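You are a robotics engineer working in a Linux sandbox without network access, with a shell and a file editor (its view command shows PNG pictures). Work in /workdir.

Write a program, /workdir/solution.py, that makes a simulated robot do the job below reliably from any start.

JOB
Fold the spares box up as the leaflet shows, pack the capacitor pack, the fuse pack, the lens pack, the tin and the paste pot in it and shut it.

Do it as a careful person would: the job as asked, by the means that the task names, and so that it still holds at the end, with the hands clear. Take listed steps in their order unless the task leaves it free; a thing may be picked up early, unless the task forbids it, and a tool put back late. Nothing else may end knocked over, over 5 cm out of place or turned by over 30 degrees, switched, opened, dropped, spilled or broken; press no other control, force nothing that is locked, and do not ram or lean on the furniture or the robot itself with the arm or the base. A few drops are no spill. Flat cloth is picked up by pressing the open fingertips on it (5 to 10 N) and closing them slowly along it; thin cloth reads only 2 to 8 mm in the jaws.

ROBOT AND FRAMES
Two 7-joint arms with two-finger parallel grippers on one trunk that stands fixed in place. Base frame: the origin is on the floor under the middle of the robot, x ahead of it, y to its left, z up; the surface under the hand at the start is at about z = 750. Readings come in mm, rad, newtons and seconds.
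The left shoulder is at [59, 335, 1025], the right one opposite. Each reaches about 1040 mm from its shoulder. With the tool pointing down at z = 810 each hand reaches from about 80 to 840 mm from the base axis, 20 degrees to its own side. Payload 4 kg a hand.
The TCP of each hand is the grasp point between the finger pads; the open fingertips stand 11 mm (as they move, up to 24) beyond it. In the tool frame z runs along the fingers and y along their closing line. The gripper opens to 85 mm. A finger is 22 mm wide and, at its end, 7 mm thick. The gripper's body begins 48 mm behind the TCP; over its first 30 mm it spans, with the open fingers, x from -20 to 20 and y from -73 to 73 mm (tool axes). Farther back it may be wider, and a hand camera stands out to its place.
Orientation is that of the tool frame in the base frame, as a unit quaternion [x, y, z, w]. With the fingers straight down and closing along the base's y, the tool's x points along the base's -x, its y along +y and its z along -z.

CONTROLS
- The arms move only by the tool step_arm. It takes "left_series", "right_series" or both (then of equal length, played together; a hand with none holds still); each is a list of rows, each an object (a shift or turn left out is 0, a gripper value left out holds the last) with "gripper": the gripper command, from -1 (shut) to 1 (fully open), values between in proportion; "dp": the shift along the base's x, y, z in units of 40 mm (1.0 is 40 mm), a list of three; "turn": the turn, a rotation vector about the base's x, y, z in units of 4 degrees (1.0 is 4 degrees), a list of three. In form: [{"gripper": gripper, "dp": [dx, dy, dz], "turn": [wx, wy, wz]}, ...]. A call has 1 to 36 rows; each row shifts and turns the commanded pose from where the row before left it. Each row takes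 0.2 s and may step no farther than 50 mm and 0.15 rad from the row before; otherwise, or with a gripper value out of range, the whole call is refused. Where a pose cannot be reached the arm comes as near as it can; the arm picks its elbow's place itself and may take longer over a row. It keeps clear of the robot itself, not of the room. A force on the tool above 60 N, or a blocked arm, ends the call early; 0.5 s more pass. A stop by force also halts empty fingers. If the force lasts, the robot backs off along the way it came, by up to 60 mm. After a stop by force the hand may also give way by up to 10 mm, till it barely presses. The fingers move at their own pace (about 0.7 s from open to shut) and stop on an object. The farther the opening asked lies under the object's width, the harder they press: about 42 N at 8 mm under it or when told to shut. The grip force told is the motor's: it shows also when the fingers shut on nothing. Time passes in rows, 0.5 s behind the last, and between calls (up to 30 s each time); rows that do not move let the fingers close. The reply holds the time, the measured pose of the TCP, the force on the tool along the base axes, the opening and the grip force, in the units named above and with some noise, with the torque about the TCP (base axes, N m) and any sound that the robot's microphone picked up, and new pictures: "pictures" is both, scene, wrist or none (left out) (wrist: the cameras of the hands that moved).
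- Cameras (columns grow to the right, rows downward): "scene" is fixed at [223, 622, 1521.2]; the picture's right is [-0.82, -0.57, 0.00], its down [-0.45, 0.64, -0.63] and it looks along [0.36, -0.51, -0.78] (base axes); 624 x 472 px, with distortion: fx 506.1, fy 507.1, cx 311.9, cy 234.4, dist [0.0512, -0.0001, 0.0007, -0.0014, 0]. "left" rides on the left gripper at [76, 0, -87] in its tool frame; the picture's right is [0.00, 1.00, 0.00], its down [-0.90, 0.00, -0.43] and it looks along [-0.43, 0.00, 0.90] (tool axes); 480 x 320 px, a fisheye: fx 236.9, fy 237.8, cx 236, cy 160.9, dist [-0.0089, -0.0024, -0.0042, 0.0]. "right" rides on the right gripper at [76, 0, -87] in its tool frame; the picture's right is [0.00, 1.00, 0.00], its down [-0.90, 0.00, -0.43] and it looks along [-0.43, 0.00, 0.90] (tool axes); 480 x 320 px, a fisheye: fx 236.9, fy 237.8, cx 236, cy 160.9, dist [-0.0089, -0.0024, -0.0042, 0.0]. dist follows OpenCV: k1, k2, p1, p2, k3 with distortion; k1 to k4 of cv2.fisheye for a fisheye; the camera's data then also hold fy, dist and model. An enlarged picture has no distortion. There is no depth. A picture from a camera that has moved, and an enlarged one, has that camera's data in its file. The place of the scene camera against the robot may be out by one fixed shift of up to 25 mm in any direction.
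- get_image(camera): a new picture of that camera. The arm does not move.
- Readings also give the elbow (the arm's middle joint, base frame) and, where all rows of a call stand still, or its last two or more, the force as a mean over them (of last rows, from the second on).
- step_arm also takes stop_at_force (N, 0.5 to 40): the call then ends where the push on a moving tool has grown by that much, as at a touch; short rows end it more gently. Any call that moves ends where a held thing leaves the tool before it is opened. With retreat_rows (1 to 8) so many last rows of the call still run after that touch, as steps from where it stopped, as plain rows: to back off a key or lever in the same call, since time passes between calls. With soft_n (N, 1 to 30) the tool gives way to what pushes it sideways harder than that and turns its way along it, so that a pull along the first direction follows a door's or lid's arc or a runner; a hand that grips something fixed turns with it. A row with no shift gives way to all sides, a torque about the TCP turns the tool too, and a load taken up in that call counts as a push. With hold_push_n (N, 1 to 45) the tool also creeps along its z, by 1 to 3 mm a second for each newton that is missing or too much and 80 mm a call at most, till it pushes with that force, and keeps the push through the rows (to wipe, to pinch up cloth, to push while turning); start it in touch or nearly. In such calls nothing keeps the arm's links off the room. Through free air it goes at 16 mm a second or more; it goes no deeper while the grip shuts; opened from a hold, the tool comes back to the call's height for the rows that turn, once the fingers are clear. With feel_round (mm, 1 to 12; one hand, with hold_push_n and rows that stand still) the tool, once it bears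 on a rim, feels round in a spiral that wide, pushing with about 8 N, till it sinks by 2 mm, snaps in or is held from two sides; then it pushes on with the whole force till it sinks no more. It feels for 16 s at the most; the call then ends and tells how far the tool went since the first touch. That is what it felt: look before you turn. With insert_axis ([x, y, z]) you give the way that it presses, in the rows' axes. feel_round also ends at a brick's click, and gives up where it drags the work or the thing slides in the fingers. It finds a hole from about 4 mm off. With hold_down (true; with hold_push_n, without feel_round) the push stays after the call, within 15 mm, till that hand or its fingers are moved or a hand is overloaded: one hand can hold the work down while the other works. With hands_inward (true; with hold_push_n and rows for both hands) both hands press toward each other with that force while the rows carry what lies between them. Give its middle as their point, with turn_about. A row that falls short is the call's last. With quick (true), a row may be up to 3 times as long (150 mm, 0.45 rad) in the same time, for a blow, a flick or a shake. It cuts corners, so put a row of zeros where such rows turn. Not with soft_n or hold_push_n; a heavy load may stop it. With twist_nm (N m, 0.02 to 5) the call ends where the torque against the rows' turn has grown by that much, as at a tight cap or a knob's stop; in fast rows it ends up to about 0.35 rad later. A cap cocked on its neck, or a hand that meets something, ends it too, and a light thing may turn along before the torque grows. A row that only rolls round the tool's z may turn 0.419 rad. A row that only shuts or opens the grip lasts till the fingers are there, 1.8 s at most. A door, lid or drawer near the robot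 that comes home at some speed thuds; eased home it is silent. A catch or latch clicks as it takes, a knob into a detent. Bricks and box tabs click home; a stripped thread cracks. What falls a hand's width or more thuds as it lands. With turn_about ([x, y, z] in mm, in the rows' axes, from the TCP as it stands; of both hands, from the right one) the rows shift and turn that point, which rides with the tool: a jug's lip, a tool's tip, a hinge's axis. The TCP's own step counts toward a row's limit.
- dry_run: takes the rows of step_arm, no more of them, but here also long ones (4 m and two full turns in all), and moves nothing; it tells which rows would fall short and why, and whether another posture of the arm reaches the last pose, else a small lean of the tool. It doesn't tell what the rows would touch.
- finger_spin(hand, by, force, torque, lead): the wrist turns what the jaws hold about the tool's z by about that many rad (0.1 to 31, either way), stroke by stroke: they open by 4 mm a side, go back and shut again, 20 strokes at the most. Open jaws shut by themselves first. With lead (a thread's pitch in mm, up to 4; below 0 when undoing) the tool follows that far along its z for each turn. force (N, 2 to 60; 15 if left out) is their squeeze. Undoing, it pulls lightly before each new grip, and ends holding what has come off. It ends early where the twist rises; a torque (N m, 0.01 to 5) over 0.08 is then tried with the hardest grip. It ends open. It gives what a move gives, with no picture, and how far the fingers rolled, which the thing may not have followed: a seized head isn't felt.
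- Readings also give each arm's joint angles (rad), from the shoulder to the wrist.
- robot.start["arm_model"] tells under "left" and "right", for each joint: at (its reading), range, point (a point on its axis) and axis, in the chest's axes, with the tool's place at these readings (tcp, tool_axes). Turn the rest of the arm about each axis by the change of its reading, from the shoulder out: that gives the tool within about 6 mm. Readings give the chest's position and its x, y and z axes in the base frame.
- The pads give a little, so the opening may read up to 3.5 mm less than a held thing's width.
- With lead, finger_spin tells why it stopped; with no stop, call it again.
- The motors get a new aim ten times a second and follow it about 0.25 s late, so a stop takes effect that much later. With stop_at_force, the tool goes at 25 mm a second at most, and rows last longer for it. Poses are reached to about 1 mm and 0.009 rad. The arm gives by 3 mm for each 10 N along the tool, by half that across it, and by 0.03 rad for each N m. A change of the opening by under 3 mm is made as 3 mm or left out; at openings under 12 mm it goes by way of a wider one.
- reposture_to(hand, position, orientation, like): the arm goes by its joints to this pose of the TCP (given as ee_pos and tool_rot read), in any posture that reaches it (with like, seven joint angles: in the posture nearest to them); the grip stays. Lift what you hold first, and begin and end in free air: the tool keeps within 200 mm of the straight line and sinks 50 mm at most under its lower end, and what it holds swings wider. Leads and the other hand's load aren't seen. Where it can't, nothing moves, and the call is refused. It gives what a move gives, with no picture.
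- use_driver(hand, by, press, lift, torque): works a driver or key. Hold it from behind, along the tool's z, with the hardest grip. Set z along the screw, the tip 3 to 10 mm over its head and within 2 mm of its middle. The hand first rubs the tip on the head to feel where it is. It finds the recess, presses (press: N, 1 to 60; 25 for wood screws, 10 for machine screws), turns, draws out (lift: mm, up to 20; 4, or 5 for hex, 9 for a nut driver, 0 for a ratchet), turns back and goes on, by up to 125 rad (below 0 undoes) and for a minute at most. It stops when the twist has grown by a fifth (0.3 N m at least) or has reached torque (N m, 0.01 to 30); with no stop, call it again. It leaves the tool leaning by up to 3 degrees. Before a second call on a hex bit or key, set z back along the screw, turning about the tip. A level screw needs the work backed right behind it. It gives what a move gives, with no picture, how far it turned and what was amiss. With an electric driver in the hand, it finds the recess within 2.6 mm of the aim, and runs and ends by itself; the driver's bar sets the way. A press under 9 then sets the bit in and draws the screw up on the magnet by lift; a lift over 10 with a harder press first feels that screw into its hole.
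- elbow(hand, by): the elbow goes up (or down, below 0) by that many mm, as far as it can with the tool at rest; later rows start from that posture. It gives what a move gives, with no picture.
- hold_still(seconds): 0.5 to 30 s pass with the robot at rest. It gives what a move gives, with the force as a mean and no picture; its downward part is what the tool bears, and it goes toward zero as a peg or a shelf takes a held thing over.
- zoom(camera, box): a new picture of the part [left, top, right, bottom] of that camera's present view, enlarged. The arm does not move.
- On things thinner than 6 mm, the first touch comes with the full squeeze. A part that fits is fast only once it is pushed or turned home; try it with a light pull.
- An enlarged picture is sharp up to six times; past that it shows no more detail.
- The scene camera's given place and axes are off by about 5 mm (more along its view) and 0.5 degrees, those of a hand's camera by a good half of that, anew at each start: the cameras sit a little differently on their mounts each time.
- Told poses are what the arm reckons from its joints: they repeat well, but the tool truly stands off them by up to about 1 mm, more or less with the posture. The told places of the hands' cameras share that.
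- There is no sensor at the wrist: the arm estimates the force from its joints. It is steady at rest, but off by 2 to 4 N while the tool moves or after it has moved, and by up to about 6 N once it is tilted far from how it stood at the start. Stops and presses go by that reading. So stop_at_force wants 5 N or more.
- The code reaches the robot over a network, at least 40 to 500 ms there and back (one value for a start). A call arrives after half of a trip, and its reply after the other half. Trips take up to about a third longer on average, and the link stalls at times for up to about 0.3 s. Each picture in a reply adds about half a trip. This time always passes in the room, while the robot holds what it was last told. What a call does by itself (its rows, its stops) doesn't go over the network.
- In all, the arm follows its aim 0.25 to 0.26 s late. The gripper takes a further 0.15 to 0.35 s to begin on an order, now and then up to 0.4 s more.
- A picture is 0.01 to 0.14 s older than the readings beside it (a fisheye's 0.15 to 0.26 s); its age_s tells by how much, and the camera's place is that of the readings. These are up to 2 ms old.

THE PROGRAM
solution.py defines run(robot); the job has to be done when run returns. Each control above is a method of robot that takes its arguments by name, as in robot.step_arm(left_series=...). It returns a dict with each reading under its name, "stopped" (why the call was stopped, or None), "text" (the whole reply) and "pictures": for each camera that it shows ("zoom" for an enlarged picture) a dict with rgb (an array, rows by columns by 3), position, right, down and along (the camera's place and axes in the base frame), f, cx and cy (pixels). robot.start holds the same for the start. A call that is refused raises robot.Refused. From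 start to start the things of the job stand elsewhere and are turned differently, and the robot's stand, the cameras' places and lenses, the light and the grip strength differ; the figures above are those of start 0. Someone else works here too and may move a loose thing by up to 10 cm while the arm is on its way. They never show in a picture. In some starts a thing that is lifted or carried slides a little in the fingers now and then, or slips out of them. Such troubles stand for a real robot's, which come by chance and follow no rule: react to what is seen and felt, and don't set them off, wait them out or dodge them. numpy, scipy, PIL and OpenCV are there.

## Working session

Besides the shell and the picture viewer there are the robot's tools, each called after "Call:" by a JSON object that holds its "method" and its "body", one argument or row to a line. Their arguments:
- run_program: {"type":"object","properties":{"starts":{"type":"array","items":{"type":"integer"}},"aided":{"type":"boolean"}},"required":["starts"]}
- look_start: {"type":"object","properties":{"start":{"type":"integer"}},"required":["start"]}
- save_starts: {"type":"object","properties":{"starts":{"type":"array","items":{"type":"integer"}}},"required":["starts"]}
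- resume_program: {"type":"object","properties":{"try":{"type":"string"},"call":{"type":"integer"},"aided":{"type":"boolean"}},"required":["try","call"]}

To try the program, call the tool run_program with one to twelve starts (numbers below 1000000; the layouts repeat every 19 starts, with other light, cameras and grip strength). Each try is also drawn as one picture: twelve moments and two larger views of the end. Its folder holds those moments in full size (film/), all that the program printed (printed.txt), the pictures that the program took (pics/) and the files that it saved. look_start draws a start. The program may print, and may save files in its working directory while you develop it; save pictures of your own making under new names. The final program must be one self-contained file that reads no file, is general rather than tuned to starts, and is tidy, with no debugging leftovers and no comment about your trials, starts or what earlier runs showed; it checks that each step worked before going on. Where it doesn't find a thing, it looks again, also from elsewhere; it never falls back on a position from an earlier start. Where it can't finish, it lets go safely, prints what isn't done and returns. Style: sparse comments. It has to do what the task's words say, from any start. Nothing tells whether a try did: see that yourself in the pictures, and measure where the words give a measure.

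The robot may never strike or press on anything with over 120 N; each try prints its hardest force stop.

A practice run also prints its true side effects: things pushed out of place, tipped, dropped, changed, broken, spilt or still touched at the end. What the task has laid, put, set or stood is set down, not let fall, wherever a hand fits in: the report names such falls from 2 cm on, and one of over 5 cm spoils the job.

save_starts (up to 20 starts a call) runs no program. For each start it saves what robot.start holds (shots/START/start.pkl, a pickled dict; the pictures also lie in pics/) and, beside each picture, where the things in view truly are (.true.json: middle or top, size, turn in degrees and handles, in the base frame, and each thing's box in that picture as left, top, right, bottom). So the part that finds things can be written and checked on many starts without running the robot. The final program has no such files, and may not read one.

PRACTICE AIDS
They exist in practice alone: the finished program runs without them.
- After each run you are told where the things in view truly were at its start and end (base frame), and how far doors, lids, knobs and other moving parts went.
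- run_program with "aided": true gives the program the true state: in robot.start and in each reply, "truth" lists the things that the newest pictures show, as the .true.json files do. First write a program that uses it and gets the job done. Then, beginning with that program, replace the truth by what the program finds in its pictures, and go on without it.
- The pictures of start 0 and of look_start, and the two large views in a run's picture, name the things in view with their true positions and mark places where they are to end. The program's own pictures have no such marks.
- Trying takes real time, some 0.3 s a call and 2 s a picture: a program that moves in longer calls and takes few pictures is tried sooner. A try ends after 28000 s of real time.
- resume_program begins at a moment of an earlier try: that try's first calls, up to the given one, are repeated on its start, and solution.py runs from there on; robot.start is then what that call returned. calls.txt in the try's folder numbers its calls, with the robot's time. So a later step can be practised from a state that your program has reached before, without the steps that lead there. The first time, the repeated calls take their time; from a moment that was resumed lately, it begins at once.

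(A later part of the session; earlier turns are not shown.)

```bash
cd /workdir; cat src/fold.py; cat src/dev.py
```

```text
GIVE = 0.6  # mm that a fingertip yields sideways for each newton


class Holder:
    """A shut hand that presses the card on the table, leaning out of the other hand's way."""

    def __init__(self, arms, hand):
        self.arms, self.hand = arms, hand

    @staticmethod
    def at(frame, spot, away, z=3.0, lean=25):
        s = pose(frame, (*spot, z), away, lean * heading(away))
        return moved(s, -rotation_of(s).apply([11, 0, 0]))

    def land(self, target, newtons):
        self.bias = self.arms.force(self.hand)
        self.arms.go(self.hand, moved(target, 3 * UP), moved(target, -2 * UP), moved(target, -0.3 * newtons * UP), speed=6)
        self.press(newtons)

    def press(self, newtons):
        for _ in range(3):
            excess = self.arms.force(self.hand) - self.bias - newtons * UP
            if np.abs(excess).max() < 4:
                break
            self.arms.go(self.hand, moved(self.arms.goal[self.hand], excess * [0.5, 0.5, 0.42]), speed=5)


class Flap:
    """A flat panel, worked with the narrow side of the shut fingers; u runs outward from its crease."""

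    def __init__(self, frame, crease, out, length, camera):
        self.frame, self.crease, self.out, self.length, self.camera = frame, np.array([*crease, 0.0]), heading(out), length, camera

    def at(self, u, z):
        return pose(self.frame, self.crease + self.out * (u + 11) + z * UP, self.camera)

    def finger(self, s):
        q = self.frame.local(s[:3]) - self.crease
        return q @ self.out - 11, q[2]

    def pushing(self, angle, newtons):
        """Where the fingers are sent to hold the panel at that angle."""
        radius = self.length if angle <= 90 else self.length - 12
        u = radius * cos(angle) + 1.5 * sin(angle)
        z = 1.5 + radius * sin(angle) - 1.5 * cos(angle)
        if angle <= 90:
            z = np.clip(z - 9, 0.5, self.length - 12)
        return self.at(u - GIVE * newtons * (1 if angle < 90 else sin(angle)), z + 0.3 * newtons * min(0, cos(angle)))


def overfold(arms, hand, flap, angle, seconds):
    def reached():
        u, z = flap.finger(arms.measured(hand))
        return np.degrees(np.arctan2(z - 1.5, u)) + 2.6
    aim = angle + 3
    arms.go(hand, *[flap.pushing(a, 6) for a in np.linspace(12, 130, 13)], flap.pushing(140, 9), flap.pushing(aim, 15), speed=9)
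    for _ in range(2):
        if abs(reached() - angle) > 1:
            aim += 1.4 * (angle - reached())
            arms.go(hand, flap.pushing(aim, 15))
    rep(arms, flap.frame, 'over %.1f' % reached(), hand, DEBUG)
    arms.wait(seconds)
    back = [flap.pushing(a, 0) for a in np.linspace(angle, 75, 5)]
    arms.go(hand, *back, moved(back[-1], flap.frame.axes @ flap.out * 5 + 25 * UP), speed=20)
    rep(arms, flap.frame, 'rest', hand, DEBUG)


def break_crease(arms, hand, flap, depth, radius=None, top=38):
    """Presses on the flat panel's edge and draws it up by friction. The edge stays a little raised."""
    L = flap.length
    radius = radius or L
    free = arms.force(hand)
    arms.go(hand, flap.at(L + 6, 4), flap.at(L + 6, -2.5), speed=5)
    floor = max(flap.finger(arms.measured(hand))[1], -1.5) - 0.5
    arms.go(hand, flap.at(L + 4, floor), flap.at(L - 6, floor), speed=3.5)
    edge = flap.finger(arms.measured(hand))[0]
    print('  floor %.1f edge %.1f push %.1f' % (floor, edge - L, (arms.force(hand) - free) @ flap.frame.axes @ flap.out))
    way = [flap.at(edge - radius + (radius - depth) * cos(a) - 3 * sin(a), floor + (radius - 0.5 * depth) * sin(a)) for a in np.linspace(0, top, 11)]
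    arms.go(hand, way[0], *way, speed=4)
    push = (arms.force(hand) - free) @ flap.frame.axes @ flap.out
    rep(arms, flap.frame, 'kick %.1f' % push, hand, DEBUG)
    z = flap.finger(way[-1])[1]
    arms.go(hand, flap.at(L + 4, z), flap.at(L + 7, z - 6), flap.at(L + 6, 2), speed=12)
    rep(arms, flap.frame, 'back', hand, DEBUG)
    return push > 7


def bend(arms, hand, flap, angle, newtons, seconds=0):
    way = [flap.pushing(a, newtons) for a in np.linspace(12, angle, int(angle / 9))]
    arms.go(hand, *way, speed=9)
    rep(arms, flap.frame, 'over', hand, DEBUG)
    if seconds:
        arms.wait(seconds)
    back = [flap.pushing(a, 0) for a in np.linspace(angle, 0.45 * angle, 5)]
    arms.go(hand, *back, moved(back[-1], flap.frame.axes @ flap.out * 5 + 25 * UP), speed=20)
    rep(arms, flap.frame, 'rest', hand, DEBUG)


def ear_pose(frame, side, end, angle, camera, radius=36, gap=0.0, z=9):
    """The shut fingers against the outer face of an ear; side is its sign in x, end its sign in y."""
    along = np.array([-side * sin(angle), end * cos(angle), 0])
    normal = np.array([side * cos(angle), end * sin(angle), 0])
    reach = 11 * abs(normal @ heading(camera)) + 7 * abs(normal @ heading(camera + 90))
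    hinge = np.array([side * 105, end * 68, z])
    return pose(frame, hinge + radius * along + (1.5 + reach + gap) * normal, camera)


def fold_ear(arms, hand, frame, side, end, camera, angle=155):
    arms.travel({hand: ear_pose(frame, side, end, -50, camera, gap=6)}, 65)
    arms.go(hand, *[ear_pose(frame, side, end, a, camera) for a in np.linspace(-50, angle, 16)], speed=13)
    rep(arms, frame, 'ear over', hand, DEBUG)
    back = [ear_pose(frame, side, end, a, camera) for a in np.linspace(angle, 65, 5)]
    arms.go(hand, *back, moved(back[-1], 50 * UP), speed=25)
    rep(arms, frame, 'ear rest', hand, DEBUG)



np.set_printoptions(precision=1,suppress=True,linewidth=200)
TRUTH={}; SEEN={}; FRESH=[]
LOG=open('log.txt','w')
_take=Arms.take
def _note(r):
    if r.get('pictures'):
        for t in r.get('truth') or []:
            n=t['name'].replace('spares box ',''); TRUTH[n]=t
            if n not in FRESH: FRESH.append(n)
def _take2(self,r):
    _take(self,r); _note(r)
    extra=[l for l in r['text'].split('\n') if not re.match(r'(time|left_|right_|chest|stops so|(left|right) joints allow)',l) and 'changed by as much' not in l and 'picture' not in l.lower() and l!='taken']
    LOG.write(r['text']+'\n')
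    if extra: print('  note t%.0f:'%self.reading['time'],extra)
    LOG.write('t%.1f '%self.reading['time']+' | '.join('%s F%s j%s'%(self.measured(h),self.force(h),np.round(np.degrees(self.reading[h+'_joint angles'])).astype(int)) for h in HANDS)+'\n'); LOG.flush()
    return r
Arms.take=_take2
def _short(n): return ''.join(x[0] for x in n.split()[:-1]).upper()+n.split()[-1]
def rep(A,F,tag,h,pic=True):
    if pic: A.look(h)
    a=''
    if FRESH:
        t=TRUTH.get('spares box')
        if t: a='box %g %g %g/%g/%g '%(*t['centre'],t['yaw'],t['tilt'])
        a+=' '.join('%s=%.0f'%(_short(n),TRUTH[n]['now']) for n in sorted(FRESH) if 'now' in TRUTH[n] and abs(TRUTH[n]['now']-SEEN.get(n,0))>1.5)
        SEEN.update({n:TRUTH[n]['now'] for n in FRESH if 'now' in TRUTH[n] and abs(TRUTH[n]['now']-SEEN.get(n,0))>1.5})
    print('%s t%.0f %s%s F%s %s'%(tag,A.reading['time'],h[0],F.local(A.measured(h)[:3]),A.force(h)@F.axes,a)); FRESH.clear()
def true_frame(robot=None):
    if robot is not None: _note(robot.start)
    t=TRUTH['spares box']; c=np.array(t['centre'][:2],float); yaw=t['yaw']
    return Frame(c[0],c[1],yaw)

_move=Arms.move
def _move2(self,ways,*a,**k):
    n=max(len(w) for w in ways.values()); prev=dict(self.goal); worst=(1e9,)
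    for i in range(n):
        nxt={h:(unwind(h,ways[h][min(i,len(ways[h])-1)]) if h in ways else prev[h]) for h in HANDS}
        for t in (.33,.67,1): worst=min(worst,(clearance({h:prev[h]+t*(nxt[h]-prev[h]) for h in HANDS}),i))
        prev=nxt
    if worst[0]<0: print('  CLEAR %.0f at %d of %d'%(*worst,n))
    return _move(self,ways,*a,**k)
Arms.move=_move2
```

```bash
cd /workdir; for f in f1 f2 f7 f8 f9 f10 f11 f12 f13 f14 f15 f17 f19; do echo "### $f"; cat exp/$f.py; done
```

```text
### f1
def run(robot):
    A=Arms(robot); F=true_frame(robot)
    A.reposture(RIGHT,pose(WORLD,(420,-200,250),0,opening=85)); A.reposture(LEFT,pose(WORLD,(420,300,250),0,opening=85))
    f=Flap(F,(-101.5,20),180,45,0)
    H=Holder(A,RIGHT); hp=H.at(F,(30,-25),-45)
    A.travel({LEFT:f.at(51,20),RIGHT:moved(hp,15*UP)})
    H.land(hp,30); rep(A,F,'hold',RIGHT,0)
    pry(A,LEFT,f,17); rep(A,F,'pry',LEFT)
    H.press(15)
    bend(A,LEFT,f,135,7,8)
    f=Flap(F,(101.5,-20),0,45,180)
    H=Holder(A,LEFT); hp=H.at(F,(-30,25),110)
    A.travel({RIGHT:f.at(51,20),LEFT:moved(hp,15*UP)})
    H.land(hp,30); rep(A,F,'hold',LEFT,0)
    pry(A,RIGHT,f,17); rep(A,F,'pry',RIGHT)
    H.press(15)
    bend(A,RIGHT,f,135,7,8)
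    fold_ear(A,RIGHT,F,1,-1,0)
    fold_ear(A,RIGHT,F,-1,-1,0)
    f=Flap(F,(0,-71.5),-90,93.5,90)
    A.travel({RIGHT:f.at(99.5,20)})
    H.press(30)
    pry(A,RIGHT,f,12); rep(A,F,'pry',RIGHT)
    H.press(15)
    bend(A,RIGHT,f,95,4,0)
    A.look('scene'); rep(A,F,'end',LEFT)
### f2

def touch(A,h,f):
    L=f.length
    A.go(h,f.at(L+6,3),speed=8); free=A.force(h)
    A.go(h,f.at(L+6,-2.5),f.at(L+6,-2.5),speed=3)
    floor=max(f.finger(A.measured(h))[1],-1.5)-0.5
    A.go(h,f.at(L+4,floor),f.at(L-2,floor),speed=3)
    return free,floor
def servo(A,h,f,N,dz,step=2.0,still=0):
    rows=[{'gripper':-1}]*still+[{'dp':[0,0,step/40],'gripper':-1}]*int(dz/step)
    A.take(A.robot.step_arm(**{h+'_series':rows},hold_push_n=N,insert_axis=list(-f.frame.axes@f.out),pictures='wrist')); A.resync(h)
def run(robot):
    A=Arms(robot); F=true_frame(robot)
    v=int(np.argmin(np.abs(np.array([114.67392800231784, 129.2416997138925, 144.48090164602345])-robot.start['pictures']['scene']['rgb'].mean()))); print('variant',v)
    A.reposture(RIGHT,pose(WORLD,(420,-200,250),60,opening=85))
    H=Holder(A,LEFT); hp=H.at(F,(-30,25),110)
    f=Flap(F,(0,-71.5),-90,93.5,90) if v<2 else Flap(F,(101.5,-20),0,45,180)
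    L=f.length
    A.travel({RIGHT:f.at(f.length+6,20),LEFT:moved(hp,15*UP)})
    H.land(hp,35)
    free,floor=touch(A,RIGHT,f); print('free',free@F.axes,floor); rep(A,F,'touch',RIGHT,0)
    if v==0:
        way=[]
        for a in np.arange(0,46,3.):
            way.append(f.at(L-45+(45-11)*cos(a)-3*sin(a),floor+45*sin(a)-0.3*22*sin(a)))
        A.go(RIGHT,way[0],*way,speed=4,pictures='wrist'); rep(A,F,'kick',RIGHT,0)
    else:
        servo(A,RIGHT,f,22,28,still=5); rep(A,F,'s',RIGHT,0)
    u,z=f.finger(A.measured(RIGHT))
    A.go(RIGHT,f.at(u+4,z),f.at(L+4,z-8),f.at(L+6,1),speed=8,pictures='wrist'); rep(A,F,'rest',RIGHT,0)
    dl=8 if v==2 else 14
    for t0,t1 in ((10,30),(30,50),(50,70),(70,95)):
        way=[f.at(L*cos(t)-6-(0 if v==2 else 3),max(0.5,min(L*sin(t)-dl,L-18))) for t in np.arange(t0,t1+1,5.)]
        A.go(RIGHT,*way,speed=7,pictures='wrist'); rep(A,F,'t%d'%t1,RIGHT,0)
### f7
DEBUG=True
def run(robot):
    A=Arms(robot); F=Frame(425.0,140.2,-33.5)
    f=Flap(F,(-101.5,20),180,45,0)
    A.goal[LEFT]=unwind(LEFT,f.pushing(135,6))
    for a,n in ((142,9),(150,13),(158,18),(165,24),(170,30)):
        A.go(LEFT,f.pushing(a,n),speed=4); rep(A,F,'over %d'%a,LEFT)
        if np.linalg.norm(A.force(LEFT))>35: break
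    A.wait(4); rep(A,F,'held',LEFT)
    back = [f.pushing(a, 0) for a in np.linspace(a, 60, 5)]
    A.go(LEFT, *back, moved(back[-1], F.axes @ f.out * 5 + 25 * UP), speed=20)
    rep(A,F,'rest',LEFT); A.wait(10); rep(A,F,'rest',LEFT)
### f8
DEBUG=True
def jaws(F,a,b,x=0):
    a,b=np.array(a,float),np.array(b,float); d=b-a; c=(a+b)/2
    return pose(F,(x,*c),0,(0,-bearing(d)),np.linalg.norm(d))
def run(robot):
    A=Arms(robot); F=true_frame(robot); F=Frame(425.0,140.2,-33.5)
    A.reposture(RIGHT,pose(WORLD,(420,-200,250),0,opening=85))
    f=Flap(F,(-101.5,20),180,45,0)
    H=Holder(A,RIGHT); hp=H.at(F,(30,-25),-45)
    A.travel({LEFT:f.at(51,12),RIGHT:moved(hp,10*UP)})
    H.land(hp,35)
    break_crease(A,LEFT,f,12)
    overfold(A,LEFT,f,151,6)
    f=Flap(F,(101.5,-20),0,45,180)
    H=Holder(A,LEFT); hp=H.at(F,(-30,25),110)
    A.travel({RIGHT:f.at(51,12),LEFT:moved(hp,10*UP)})
    H.land(hp,35)
    break_crease(A,RIGHT,f,12)
    overfold(A,RIGHT,f,151,6)
    fold_ear(A,RIGHT,F,1,-1,90)
    fold_ear(A,RIGHT,F,-1,-1,0)
    def W(y,z,x=0): return pose(F,(x,y,z),0)
    X=-96.2-11
    A.travel({RIGHT:W(-154,10,X-6)},65)
    A.go(RIGHT,W(-154,4,X-6),W(-154,-2.5,X-6),speed=5); floor=F.local(A.measured(RIGHT)[:3])[2]-0.5
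    A.go(RIGHT,W(-154,floor,X-4),W(-154,floor,X+5),speed=3.5); rep(A,F,'feel',RIGHT,0); e=F.local(A.measured(RIGHT)[:3])[0]
    arc=lambda a: W(-71.5-3-79.5*cos(a),floor+79.5*sin(a),e+8)
    A.go(RIGHT,*[arc(a) for a in (0,0,5,10,15,20,25,30)],speed=4)
    A.go(RIGHT,*[arc(a) for a in range(40,81,10)],speed=10); rep(A,F,'80',RIGHT)
    A.go(RIGHT,moved(arc(80),F.axes@[-15,0,0]),W(-140,85,X-5),W(-175,65,-60),W(-175,30),speed=35); rep(A,F,'off',RIGHT)
    arc=lambda a,dz=10: W(-71.5-93.5*cos(a)-1.5*sin(a)-7+1,1.5+93.5*sin(a)-dz)
    A.go(RIGHT,*[arc(a) for a in (25,32,40,48,56)],*[arc(a,dz) for a,dz in ((64,13),(72,18),(80,24))],W(-82,66),speed=10); rep(A,F,'up',RIGHT)
    A.go(RIGHT,W(-72,66),speed=6); rep(A,F,'c2',RIGHT)
    A.go(RIGHT,W(-62,66),W(-52,64),speed=6); rep(A,F,'c2',RIGHT)
    A.go(RIGHT,W(-44,57),W(-40,46),speed=6); rep(A,F,'flat',RIGHT)
    A.go(RIGHT,W(-38,34),speed=6); rep(A,F,'c3',RIGHT)
    A.go(RIGHT,W(-40,24),speed=6); rep(A,F,'c3b',RIGHT)
    A.wait(2)
    A.go(RIGHT,W(-36,45),W(-36,70),W(-50,100),speed=15); rep(A,F,'rest',RIGHT)
### f9
DEBUG=True
def run(robot):
    A=Arms(robot); F=Frame(427.7,140.2,-33.0)
    def W(y,z,x=0): return pose(F,(x,y,z),0)
    A.goal[RIGHT]=unwind(RIGHT,pose(Frame(425.0,140.2,-33.5),(0,-175,30),0))
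    for s in (-1,1):
        A.travel({RIGHT:W(-45,32,s*122)},75)
        A.go(RIGHT,W(-45,32,s*111),speed=4); rep(A,F,'nudge',RIGHT)
        A.go(RIGHT,W(-45,32,s*120)); rep(A,F,'left',RIGHT)
    A.travel({RIGHT:W(-175,30)},75)
    arc=lambda a,dz=10: W(-71.5-93.5*cos(a)-1.5*sin(a)-7+1,1.5+93.5*sin(a)-dz)
    A.go(RIGHT,*[arc(a) for a in (25,32,40,48,56)],*[arc(a,dz) for a,dz in ((64,12),(72,15),(80,18))],W(-80,76),speed=10); rep(A,F,'up',RIGHT)
    A.go(RIGHT,W(-68,76),W(-58,73),speed=6); rep(A,F,'c2 30',RIGHT)
    A.go(RIGHT,W(-49,62),speed=6); rep(A,F,'c2 60',RIGHT)
    A.go(RIGHT,W(-46,47),speed=6); rep(A,F,'flat',RIGHT)
    A.go(RIGHT,W(-48,36),speed=6); rep(A,F,'c3 25',RIGHT)
    A.go(RIGHT,W(-50,29),speed=6); rep(A,F,'c3 50',RIGHT)
    A.go(RIGHT,W(-54,24),speed=6); rep(A,F,'c3 70',RIGHT)
    A.wait(2)
    A.go(RIGHT,W(-44,40),W(-40,70),W(-50,100),speed=15); rep(A,F,'rest',RIGHT)
### f10
DEBUG=True
def jaws(F,a,b,x=0):
    a,b=np.array(a,float),np.array(b,float); d=b-a; c=(a+b)/2
    return pose(F,(x,*c),0,(0,-bearing(d)),np.linalg.norm(d))
def run(robot):
    A=Arms(robot); F=Frame(427.7,140.2,-33.0)
    def W(y,z,x=0): return pose(F,(x,y,z),0)
    A.goal[RIGHT]=unwind(RIGHT,W(-54,24))
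    for y,z in ((-54,19),(-55,14),(-58,10),(-62,8)):
        A.go(RIGHT,W(y,z),speed=6); rep(A,F,'c3',RIGHT)
    A.wait(2)
    A.go(RIGHT,W(-44,30),W(-40,70),W(-50,100),speed=15); rep(A,F,'rest',RIGHT)
### f11
DEBUG=True
def jaws(F,a,b,x=0):
    a,b=np.array(a,float),np.array(b,float); d=b-a; c=(a+b)/2
    return pose(F,(x,*c),0,(0,-bearing(d)),np.linalg.norm(d))
def run(robot):
    A=Arms(robot); F=Frame(427.7,140.2,-33.0)
    def W(y,z,x=0): return pose(F,(x,y,z),0)
    A.goal[RIGHT]=unwind(RIGHT,W(-50,100))
    A.go(RIGHT,jaws(F,(-135,60),(-82,116)),jaws(F,(-112,24),(-60,82))); rep(A,F,'set',RIGHT)
    A.go(RIGHT,jaws(F,(-71,28),(-22,82)),speed=10); rep(A,F,'wall',RIGHT)
    A.go(RIGHT,jaws(F,(-71,28),(-27,56)),speed=5,spin=5); rep(A,F,'on',RIGHT)
    for a,b in (((-71,28),(-32,35)),((-71,25),(-42,25)),((-71,21),(-54,21))):
        A.go(RIGHT,jaws(F,a,b),speed=3,spin=4); rep(A,F,'down w%.1f'%A.opening(RIGHT),RIGHT)
    A.go(RIGHT,W(-68,21),W(-68,21),W(-68,21),W(-68,21)); rep(A,F,'shut w%.1f'%A.opening(RIGHT),RIGHT)
    A.wait(1); rep(A,F,'shut w%.1f'%A.opening(RIGHT),RIGHT,0)
    A.go(RIGHT,moved(W(-68,21),opening=40)); rep(A,F,'open',RIGHT)
    A.go(RIGHT,moved(W(-68,100),opening=40)); rep(A,F,'rest',RIGHT)
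### f12
DEBUG=True
def run(robot):
    A=Arms(robot); F=Frame(427.7,140.2,-33.0)
    def W(y,z,w=0,x=0): return pose(F,(x,y,z),0,opening=w)
    A.goal[RIGHT]=unwind(RIGHT,W(-68,21,40))
    A.go(RIGHT,W(-57,21,40),W(-57,7,36),speed=6); rep(A,F,'low',RIGHT)
    A.go(RIGHT,W(-60,7,26),speed=3); rep(A,F,'w%.1f'%A.opening(RIGHT),RIGHT)
    A.go(RIGHT,W(-64,7,16),speed=3); rep(A,F,'w%.1f'%A.opening(RIGHT),RIGHT)
    A.go(RIGHT,W(-68,7),W(-68,7),W(-68,7),W(-68,7)); rep(A,F,'shut w%.1f'%A.opening(RIGHT),RIGHT)
    A.wait(1); rep(A,F,'shut w%.1f'%A.opening(RIGHT),RIGHT)
    A.go(RIGHT,W(-68,7,30)); rep(A,F,'open',RIGHT)
    A.go(RIGHT,W(-68,100,30)); rep(A,F,'rest',RIGHT)
### f13
DEBUG=True
def run(robot):
    A=Arms(robot); F=Frame(427.7,140.2,-33.0)
    def W(y,z,w=0,x=0): return pose(F,(x,y,z),0,opening=w)
    A.goal[RIGHT]=unwind(RIGHT,W(-68,100,30))
    A.go(LEFT,moved(A.goal[LEFT],25*UP)); A.resync(LEFT)
    A.move({LEFT:[moved(A.goal[LEFT],60*UP),pose(F,(-140,110,90),0)],RIGHT:[pose(F,(0,-68,80),0,(0,-15))]})
    H=Holder(A,RIGHT); hp=pose(F,(0,-68,48),0,(0,-15))
    H.land(hp,25); rep(A,F,'seat',RIGHT)
    fold_ear(A,LEFT,F,-1,1,0)
    fold_ear(A,LEFT,F,1,1,0)
    def L(x,y,z): return pose(F,(x,y,z),0)
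    X=-133.5-11
    A.go(RIGHT,moved(hp,10*UP)); A.resync(RIGHT)
    hp=H.at(F,(0,35),-90)
    A.travel({LEFT:L(X-6,180,10),RIGHT:moved(hp,10*UP)},75)
    H.land(hp,35)
    A.go(LEFT,L(X-6,180,4),L(X-6,180,-2.5),speed=5); floor=F.local(A.measured(LEFT)[:3])[2]-0.5
    A.go(LEFT,L(X-4,180,floor),L(X+5,180,floor),speed=3.5); rep(A,F,'feel',LEFT,0); e=F.local(A.measured(LEFT)[:3])[0]
    arc=lambda a: L(e+7,71.5+3+105.5*cos(a),floor+105.5*sin(a))
    A.go(LEFT,*[arc(a) for a in (0,0,4,8,12,16,20,25,30)],speed=4); rep(A,F,'30',LEFT)
    A.go(LEFT,*[arc(a) for a in range(40,81,10)],speed=10); rep(A,F,'80',LEFT)
    A.go(LEFT,moved(arc(80),F.axes@[-25,0,0])); rep(A,F,'off',LEFT); A.look('scene'); rep(A,F,'off',RIGHT)
### f14
DEBUG=True
def run(robot):
    A=Arms(robot); F=Frame(428.5,140.2,-33.0)
    def L(x,y,z): return pose(F,(x,y,z),0)
    X=-101.5-11; Y=106
    A.travel({LEFT:L(X-6,Y,10)},60)
    A.go(LEFT,L(X-6,Y,4),L(X-6,Y,-2.5),speed=5); floor=F.local(A.measured(LEFT)[:3])[2]-0.5
    A.go(LEFT,L(X-4,Y,floor),L(X+5,Y,floor),speed=3.5); rep(A,F,'feel',LEFT,0); e=F.local(A.measured(LEFT)[:3])[0]
    r=Y-71.5+3
    arc=lambda a: L(e+14,71.5-3+r*cos(a),floor+(r+5)*sin(a))
    A.go(LEFT,*[arc(a) for a in (0,0,8,16,24,32)],speed=4); rep(A,F,'32',LEFT)
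    A.go(LEFT,*[arc(a) for a in (40,48,55)],speed=5); rep(A,F,'55',LEFT)
    A.go(LEFT,moved(arc(55),F.axes@[-65,0,0]),speed=15); rep(A,F,'off',LEFT)
    R=214.5
    arc=lambda a: L(0,71.5+R*cos(a)+1.5*sin(a)+6,1.5+R*sin(a)-10)
    A.go(LEFT,L(-175,300,30),L(0,305,20))
    A.go(LEFT,*[arc(a) for a in np.linspace(10,50,7)],speed=20); rep(A,F,'50',LEFT)
    A.go(LEFT,*[arc(a) for a in np.linspace(56,96,7)],speed=20); rep(A,F,'96',LEFT)
    A.go(LEFT,*[arc(a) for a in np.linspace(90,38,7)],moved(arc(38),F.axes@[0,15,30]),speed=35); rep(A,F,'rest',LEFT)
    A.go(RIGHT,moved(A.goal[RIGHT],25*UP)); A.resync(RIGHT)
    H=Holder(A,RIGHT)
    spot=lambda a,s=80: H.at(F,(0,71.5+s*cos(a)-1.5*sin(a)),-90,1.5+s*sin(a)+1.5*cos(a))
    A.move({LEFT:[L(-150,260,170),L(-170,196,120)],RIGHT:[moved(spot(70),20*UP),spot(60)]}); rep(A,F,'near',RIGHT)
    A.go(RIGHT,*[spot(a) for a in np.linspace(55,6,8)],speed=10); rep(A,F,'down',RIGHT)
    H.land(spot(0),35); rep(A,F,'flat',RIGHT); rep(A,F,'flat',LEFT)
### f15
DEBUG=True
def run(robot):
    A=Arms(robot); F=Frame(429.5,139.5,-33.0)
    def L(x,y,z): return pose(F,(x,y,z),0)
    def N(x,y,z): return pose(F,(x,y,z),90)
    R=214.5
    arc=lambda a,n=5: N(0,71.5+(R-n)*cos(a)+1.5*sin(a)+11,max(1,1.5+R*sin(a)-12))
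    A.go(LEFT,L(-165,150,70),N(0,310,70),N(0,305,2))
    A.go(LEFT,*[arc(a) for a in (3,3,5,8,12,16,20)],speed=8); rep(A,F,'20',LEFT)
    A.go(LEFT,*[arc(a) for a in np.linspace(26,50,5)],speed=20); rep(A,F,'50',LEFT)
    A.go(LEFT,*[arc(a,3) for a in np.linspace(56,96,7)],speed=20); rep(A,F,'96',LEFT)
    A.go(LEFT,*[arc(a,0) for a in np.linspace(90,38,7)],moved(arc(38,0),F.axes@[0,15,30]),speed=35); rep(A,F,'rest',LEFT)
    A.go(RIGHT,moved(A.goal[RIGHT],25*UP)); A.resync(RIGHT)
    H=Holder(A,RIGHT)
    spot=lambda a,s=80: H.at(F,(0,71.5+s*cos(a)-1.5*sin(a)),-60,1.5+s*sin(a)+1.5*cos(a))
    A.move({LEFT:[L(-150,260,170),L(-170,196,120)],RIGHT:[moved(spot(70),20*UP),spot(60)]}); rep(A,F,'near',RIGHT)
    A.go(RIGHT,*[spot(a) for a in np.linspace(55,6,8)],speed=10); rep(A,F,'down',RIGHT)
    H.land(spot(0),35); rep(A,F,'flat',RIGHT); rep(A,F,'flat',LEFT)
    for f,a,t in ((Flap(F,(-97,196),180,36.5,0),160,5),(Flap(F,(97,196),0,36.5,0),160,5),(Flap(F,(0,249.5),90,36.5,90),105,0)):
        A.travel({LEFT:f.at(42.5,12)},60) if f.out[0]<0.5 else A.go(LEFT,moved(A.goal[LEFT],20*UP),L(0,240,70),moved(f.at(42.5,12),55*UP),f.at(42.5,12))
        break_crease(A,LEFT,f,11)
        bend(A,LEFT,f,a,4,t)
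    A.go(LEFT,N(0,330,200))
    A.go(RIGHT,*[spot(a) for a in np.linspace(0,60,9)],speed=8); rep(A,F,'free',RIGHT);rep(A,F,'free',LEFT)
### f17
DEBUG=True
def run(robot):
    A=Arms(robot); F=Frame(429,139.7,-33.0)
    def K(y,z,lean=22): return pose(F,(0,y+11*cos(lean),z-11*sin(lean)),90,(0,lean))
    def J(y,z,lean=15): return pose(F,(0,y-11*cos(lean),z-11*sin(lean)),90,(0,-lean))
    def rise(a):
        m=min(22,90-a)
        return K(71.5+177*cos(a)+1.5*sin(a)-18*sin(m),1.5+177*sin(a)-1.5*cos(a)-18*cos(m))
    def lid(al,s,gap=0,lean=28): return K(71.5-s*cos(al)+(1.5+gap)*sin(al),46.5+s*sin(al)+(1.5+gap)*cos(al),lean)
    H=Holder(A,RIGHT); hp=pose(F,(0,-68+11*cos(35),48+11*sin(35)),90,(0,-35))
    A.move({RIGHT:[moved(hp,50*UP),moved(hp,8*UP)],LEFT:[moved(rise(20),F.axes@[0,50,40]),rise(20)]})
    H.land(hp,20); rep(A,F,'hold',RIGHT)
    A.go(LEFT,*[rise(a) for a in range(25,91,8)],speed=20); rep(A,F,'upright',LEFT)
    A.go(LEFT,*[lid(a,s) for a,s in ((85,110),(77,95),(68,80),(60,65),(52,55))],speed=12); rep(A,F,'52',LEFT)
    A.go(LEFT,*[lid(a,s,g) for a,s,g in ((45,48,-1),(37,40,-1.5),(30,32,-2))],speed=6); rep(A,F,'30',LEFT); rep(A,F,'  ',RIGHT)
    A.go(LEFT,lid(28,17,-3),speed=6); rep(A,F,'hinge',LEFT)
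    A.go(LEFT,moved(lid(28,17,-3),-6*UP),speed=4); rep(A,F,'press',LEFT); rep(A,F,'  ',RIGHT)
    def flap(al,th,r=28,push=0):
        d=th-al
        y=71.5-133*cos(al)-r*cos(d)-1.5*sin(d); z=46.5+133*sin(al)-r*sin(d)+1.5*cos(d)
        c=np.array([71.5-y,46.5-z]); c=c/np.linalg.norm(c)*push
        return J(y+c[0],z+c[1])
    A.go(RIGHT,moved(hp,6*UP),J(-100,70,35),J(-100,115),moved(flap(28,48),8*UP)); rep(A,F,'R over',RIGHT)
    A.go(RIGHT,flap(28,48),flap(24,48),speed=5); rep(A,F,'touch',RIGHT)
    A.go(RIGHT,*[flap(24,t,push=p) for t,p in ((50,2),(60,4),(75,4))],speed=4); rep(A,F,'75',RIGHT)
    A.go(RIGHT,*[flap(24,t,push=p) for t,p in ((90,4),(104,4))],speed=4); rep(A,F,'104',RIGHT)
    A.go(RIGHT,*[flap(a,104,push=4) for a in (20,17,14.5)],speed=4); rep(A,F,'in',RIGHT)
### f19
DEBUG=True
def run(robot):
    A=Arms(robot); F=Frame(429.5,139.7,-33.3)
    def K(y,z,lean=22): return pose(F,(0,y+11*cos(lean),z-11*sin(lean)),90,(0,lean))
    def J(y,z,lean=8): return pose(F,(0,y-11*cos(lean),z-11*sin(lean)),90,(0,-lean))
    def lid(al,s,gap=0,lean=28): return K(71.5-s*cos(al)+(1.5+gap)*sin(al),46.5+s*sin(al)+(1.5+gap)*cos(al),lean)
    A.goal[LEFT]=unwind(LEFT,moved(lid(28,17,-3),-6*UP))
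    def flap(al,th,r=19,push=0):
        d=th-al
        y=72.5-133*cos(al)-r*cos(d)-1.5*sin(d); z=46.5+133*sin(al)-r*sin(d)+1.5*cos(d)
        c=np.array([71.5-y,46.5-z]); c=c/np.linalg.norm(c)*push
        return J(y+c[0],z+c[1])
    A.go(RIGHT,moved(flap(28,48),8*UP))
    A.go(RIGHT,flap(28,48),flap(26,48),speed=5); rep(A,F,'touch',RIGHT)
    A.go(RIGHT,*[flap(26,t,push=p) for t,p in ((50,2),(60,3),(75,3))],speed=4); rep(A,F,'75',RIGHT)
    A.go(RIGHT,*[flap(25,t,push=p) for t,p in ((90,3),(104,3))],speed=4); rep(A,F,'104',RIGHT)
    A.go(RIGHT,*[flap(a,104,push=3) for a in (20,17,14)],flap(10,100,push=3),speed=4); rep(A,F,'in',RIGHT)
    A.go(RIGHT,moved(A.goal[RIGHT],F.axes@[0,-12,1]),speed=6); rep(A,F,'off',RIGHT)
    A.go(RIGHT,J(-70,85),J(-42,82),speed=20); rep(A,F,'over',RIGHT)
    A.go(RIGHT,J(-42,70),J(-43,60),speed=6); rep(A,F,'half',RIGHT)
    A.go(RIGHT,J(-44,50),J(-44,44),speed=4,stop_at_force=20); rep(A,F,'shut',RIGHT)
    A.wait(3)
    A.go(LEFT,lid(28,17,8),lid(0,-40,90)); rep(A,F,'L off',RIGHT)
    A.go(RIGHT,J(-44,55),J(-80,130)); rep(A,F,'free',RIGHT); A.wait(10); rep(A,F,'free',RIGHT); A.wait(20); rep(A,F,'free',RIGHT)
```

```bash
cd /workdir; cat exp/g1.py; cat tmp/tv.py; cat tmp/tp.py; cat tmp/sheet.py; ls shots/9; cat shots/9/pics/*scene*.true.json | head -120
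```

```text
import pickle
def run(robot):
    A=Arms(robot); _note(robot.start); D=[]
    for l,r in (((430,260,290,-140),(430,-120,290,140)),((520,230,290,-70),(520,-60,290,70)),((560,270,260,0),(560,20,260,0)),((480,380,250,60),(480,-80,250,-60))):
        rp=A.move({h:[pose(WORLD,p[:3],p[3],opening=85)] for h,p in ((LEFT,l),(RIGHT,r))},pictures='wrist')
        D.append(dict(first=rp['pictures'],pics={c:A.look(c) for c in (LEFT,RIGHT,'scene')},poses={h:A.measured(h) for h in HANDS}))
    for w in (60,36,0):
        A.move({h:[moved(A.goal[h],opening=w)]*3 for h in HANDS})
        D.append(dict(pics={c:A.look(c) for c in (LEFT,RIGHT)},poses={h:A.measured(h) for h in HANDS}))
    pickle.dump((D,TRUTH),open('survey.pkl','wb'))
import sys,pickle,time
exec(open('src/core.py').read()); exec(open('src/see.py').read())
np.set_printoptions(precision=2,suppress=True,linewidth=200)
FACE_SEEN=float(sys.argv[1]) if len(sys.argv)>1 else 0.2
def overlay(v,frame,angles,reach=3):
    im=np.clip(v.rgb[...,::-1]*(0.6+0.4*v.clear[...,None]),0,255).astype(np.uint8); im=cv2.resize(im,None,fx=2,fy=2,interpolation=cv2.INTER_CUBIC)
    pl=placements(frame,angles)
    for n,(p,_) in OUTLINES.items(): cv2.polylines(im,[((v.project(carry(pl[n],p))*2+.5)*16).astype(np.int32)],True,(255,0,0),1,cv2.LINE_AA,4)
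    for n,e in v.edges(pl,reach)[0].items():
        for q in e[2]: cv2.circle(im,tuple(((q*2+.5)*16).astype(int)),24,(0,255,0),-1,cv2.LINE_AA,4)
    return im
def true_pose(T):
    # least squares over the truth's rounded panel middles
    t=T['spares box']; c={'lid':(0,183),'lid flap':(0,267.75),'back wall':(0,94),'front wall':(0,-94),'wall top':(0,-119.9)}
    a=[(0,0)];b=[t['centre'][:2]]
    for k,q in {**c,'left side':(-124,0),'right side':(124,0)}.items():
        if k in T: a.append(q); b.append(T[k]['centre'][:2])
    a,b=np.array(a,float),np.array(b,float); A,B=a-a.mean(0),b-b.mean(0)
    yaw=np.degrees(np.arctan2((A[:,0]*B[:,1]-A[:,1]*B[:,0]).sum(),(A*B).sum()))
    o=b.mean(0)-turn_z(yaw).apply([*a.mean(0),0])[:2]
    return np.array([*o,yaw])
if __name__=='__main__':
  for s in (2,11,12,17,23,39):
    D,T=pickle.load(open(f'runs/040_start{s}/survey.pkl','rb'))
    t0=time.time()
    C={h:Camera() for h in HANDS}
    for h in HANDS: C[h].balance([d['pics'][h] for d in D[:4]])
    V=[View(d['pics'][h],C[h],d['poses']) for d in D[:4] for h in HANDS]
    t1=time.time(); F=search(V,{},range(-180,180,4)); t2=time.time(); tp=true_pose(T)
    e=lambda F:np.array([*F.origin[:2],F.yaw])-tp
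    F1,_,q=fit(V,F,{},cameras=list(C.values())); t3=time.time()
    print(s,e(F),e(F1),'q%.2f'%q,C[LEFT].error,C[RIGHT].error,'%.1f %.1f %.1f'%(t1-t0,t2-t1,t3-t2))
    print('   ',*[e(fit([v],F1,{},reaches=(3,))[0])-e(F1) for v in V])
    if s==12:
        V2=[View(d['pics'][LEFT],C[LEFT],d['poses']) for d in D[4:]]
        cv2.imwrite('tmp/a.png',np.vstack([np.hstack([overlay(v,F1,{}) for v in p]) for p in ((V[5],V2[1]),(V[3],V2[2]))]))
exec(open('tmp/tv.py').read().split("if __name__")[0]); exec(open('src/plan.py').read())
ims=[]
for s in (2,11,12,17,23,39):
    D,T=pickle.load(open(f'runs/040_start{s}/survey.pkl','rb'))
    C={h:Camera(h) for h in HANDS}
    for h in HANDS: C[h].balance([d['pics'][h] for d in D[:4]])
    V=[View(d['pics'][h],C[h],d['poses']) for d in D[:3] for h in HANDS]
    F,_,q=fit(V,Frame(*true_pose(T)),{},cameras=list(C.values()))
    t=time.time(); room,far=free_room(V,F,{}); G=best_site(room); way=slide_way(room,F,G,lambda f:0)
    print(s,far,G.origin,G.yaw,site_merit(room,G.origin,G.yaw),[int(room[cells_of(f.world(RIM))].min()) for f in [F]+way],'%.1fs'%(time.time()-t))
    rgb=np.stack([mosaic(V,lambda v:v.rgb[...,k],0,0) for k in (2,1,0)],-1); rgb[room<=0]*=[1,.5,.5]
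    im=cv2.resize(rgb.clip(0,255).astype(np.uint8),None,fx=2.5,fy=2.5)
    for f,col in ((way[3],(0,200,0)),(way[7],(0,200,0)),(G,(0,0,255))):
        for p in f.world(np.vstack([RIM,FINGER_SPOTS])): cv2.circle(im,(int((p[1]-MAP_Y[0])/2),int((p[0]-MAP_X[0])/2)),1,col,-1)
    ims.append(im[::-1,::-1])
cv2.imwrite('tmp/a.png',np.vstack([np.hstack(ims[i:i+3]) for i in (0,3)]))
import sys,glob,cv2,numpy as np,os
# sheet.py run [pattern] [cols] [first] [last]
d=sorted(glob.glob('runs/*'))[-1] if sys.argv[1]=='-' else glob.glob('runs/%03d_*'%int(sys.argv[1]))[0]
pat=sys.argv[2] if len(sys.argv)>2 else '*'
cols=int(sys.argv[3]) if len(sys.argv)>3 else 3
fs=[f for f in sorted(glob.glob(d+'/pics/*.png')) if any(p=='*' or p in os.path.basename(f) for p in pat.split(',')) and not os.path.basename(f).startswith('000')]
if len(sys.argv)>4: fs=fs[int(sys.argv[4]):int(sys.argv[5]) if len(sys.argv)>5 else None]
W=int(os.environ.get('W',480)); H=W*3//4
ims=[]
for f in fs:
    im=cv2.imread(f); s=min(W/im.shape[1],H/im.shape[0]); im=cv2.resize(im,None,fx=s,fy=s,interpolation=cv2.INTER_AREA if s<1 else cv2.INTER_CUBIC)
    o=np.zeros((H,W,3),np.uint8); o[:im.shape[0],:im.shape[1]]=im[:H,:W]
    cv2.putText(o,os.path.basename(f)[:-4],(3,14),0,0.5,(0,255,255),1); ims.append(o)
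while len(ims)%cols: ims.append(ims[0]*0)
cv2.imwrite('tmp/a.png',np.vstack([np.hstack(ims[i:i+cols]) for i in range(0,len(ims),cols)]))
print(d,len(fs))
pics
start.pkl
{"time_s": 0.0, "things": [{"name": "spares box", "centre": [425.0, 140.0, 752.0], "size": [203.0, 143.0, 3.0], "yaw": -33.0, "tilt": 0, "foot_top_z": [750.0, 753.0], "box": [250, 253, 329, 323]}, {"name": "capacitor pack", "centre": [446.0, -188.0, 767.0], "size": [52.0, 34.0, 26.0], "yaw": -65.0, "tilt": 0, "foot_top_z": [754.0, 780.0], "box": [329, 198, 341, 217]}, {"name": "spares box inside", "top": [426.0, 142.0, 753.0], "size": [176.0, 106.0], "yaw": -33.0}, {"name": "fuse pack", "centre": [281.0, -240.0, 764.0], "size": [42.0, 26.0, 20.0], "yaw": -58.0, "tilt": 0, "foot_top_z": [754.0, 774.0], "box": [386, 209, 396, 220]}, {"name": "lens pack", "centre": [386.0, -255.0, 765.0], "size": [40.0, 28.0, 22.0], "yaw": -67.0, "tilt": 0, "foot_top_z": [754.0, 776.0]}, {"name": "tin", "centre": [354.0, -196.0, 764.0], "size": [34.0, 34.0, 20.0], "yaw": -56.0, "tilt": 0, "foot_top_z": [754.0, 774.0]}, {"name": "paste pot", "centre": [314.0, -301.0, 766.0], "size": [30.0, 30.0, 24.0], "yaw": -56.0, "tilt": 0, "foot_top_z": [754.0, 778.0], "box": [384, 194, 394, 206]}, {"name": "spares box front wall", "centre": [373.0, 62.0, 752.0], "moves": "turns", "axis": [-0.83, 0.55, 0.0], "pivot": [385.0, 81.0, 752.0], "now": -0.0, "shut_open": [90.0, 0.0], "box": [295, 247, 344, 302]}, {"name": "spares box wall top", "centre": [358.0, 40.0, 752.0], "moves": "turns", "axis": [-0.83, 0.55, 0.0], "pivot": [360.0, 43.0, 752.0], "now": -0.0, "shut_open": [90.0, 0.0], "box": [309, 247, 345, 295]}, {"name": "spares box inner wall", "centre": [344.0, 19.0, 752.0], "handles": [[337.0, 7.0, 752.0]], "moves": "turns", "axis": [-0.83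, 0.55, 0.0], "pivot": [357.0, 37.0, 752.0], "now": 0.0, "shut_open": [90.0, 0.0], "box": [311, 243, 357, 294]}, {"name": "spares box right front ear", "centre": [475.0, -9.0, 752.0], "handles": [[459.0, -25.0, 752.0]], "moves": "turns", "axis": [-0.83, 0.55, 0.0], "pivot": [491.0, 15.0, 752.0], "now": -0.0, "shut_open": [90.0, 0.0], "box": [287, 239, 311, 253]}, {"name": "spares box left front ear", "centre": [268.0, 128.0, 752.0], "handles": [[263.0, 104.0, 752.0]], "moves": "turns", "axis": [-0.83, 0.55, 0.0], "pivot": [283.0, 152.0, 752.0], "now": 0.0, "shut_open": [90.0, 0.0], "box": [329, 295, 353, 314]}, {"name": "spares box right side", "centre": [528.0, 72.0, 752.0], "moves": "turns", "axis": [-0.55, -0.83, 0.0], "pivot": [509.0, 84.0, 752.0], "now": -0.0, "shut_open": [90.0, 0.0], "box": [245, 243, 294, 270]}, {"name": "spares box left side", "centre": [321.0, 209.0, 752.0], "moves": "turns", "axis": [0.55, 0.83, 0.0], "pivot": [340.0, 196.0, 752.0], "now": 0.0, "shut_open": [90.0, 0.0], "box": [282, 303, 336, 335]}, {"name": "spares box back wall", "centre": [477.0, 219.0, 752.0], "moves": "turns", "axis": [0.83, -0.55, 0.0], "pivot": [464.0, 200.0, 752.0], "now": -0.0, "shut_open": [90.0, 0.0], "box": [235, 270, 282, 330]}, {"name": "black parts tray", "centre": [371.0, -227.0, 755.0], "size": [140.0, 260.0, 10.0], "yaw": -62.0, "tilt": 0, "foot_top_z": [750.0, 760.0], "box": [321, 194, 406, 228]}]}
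```

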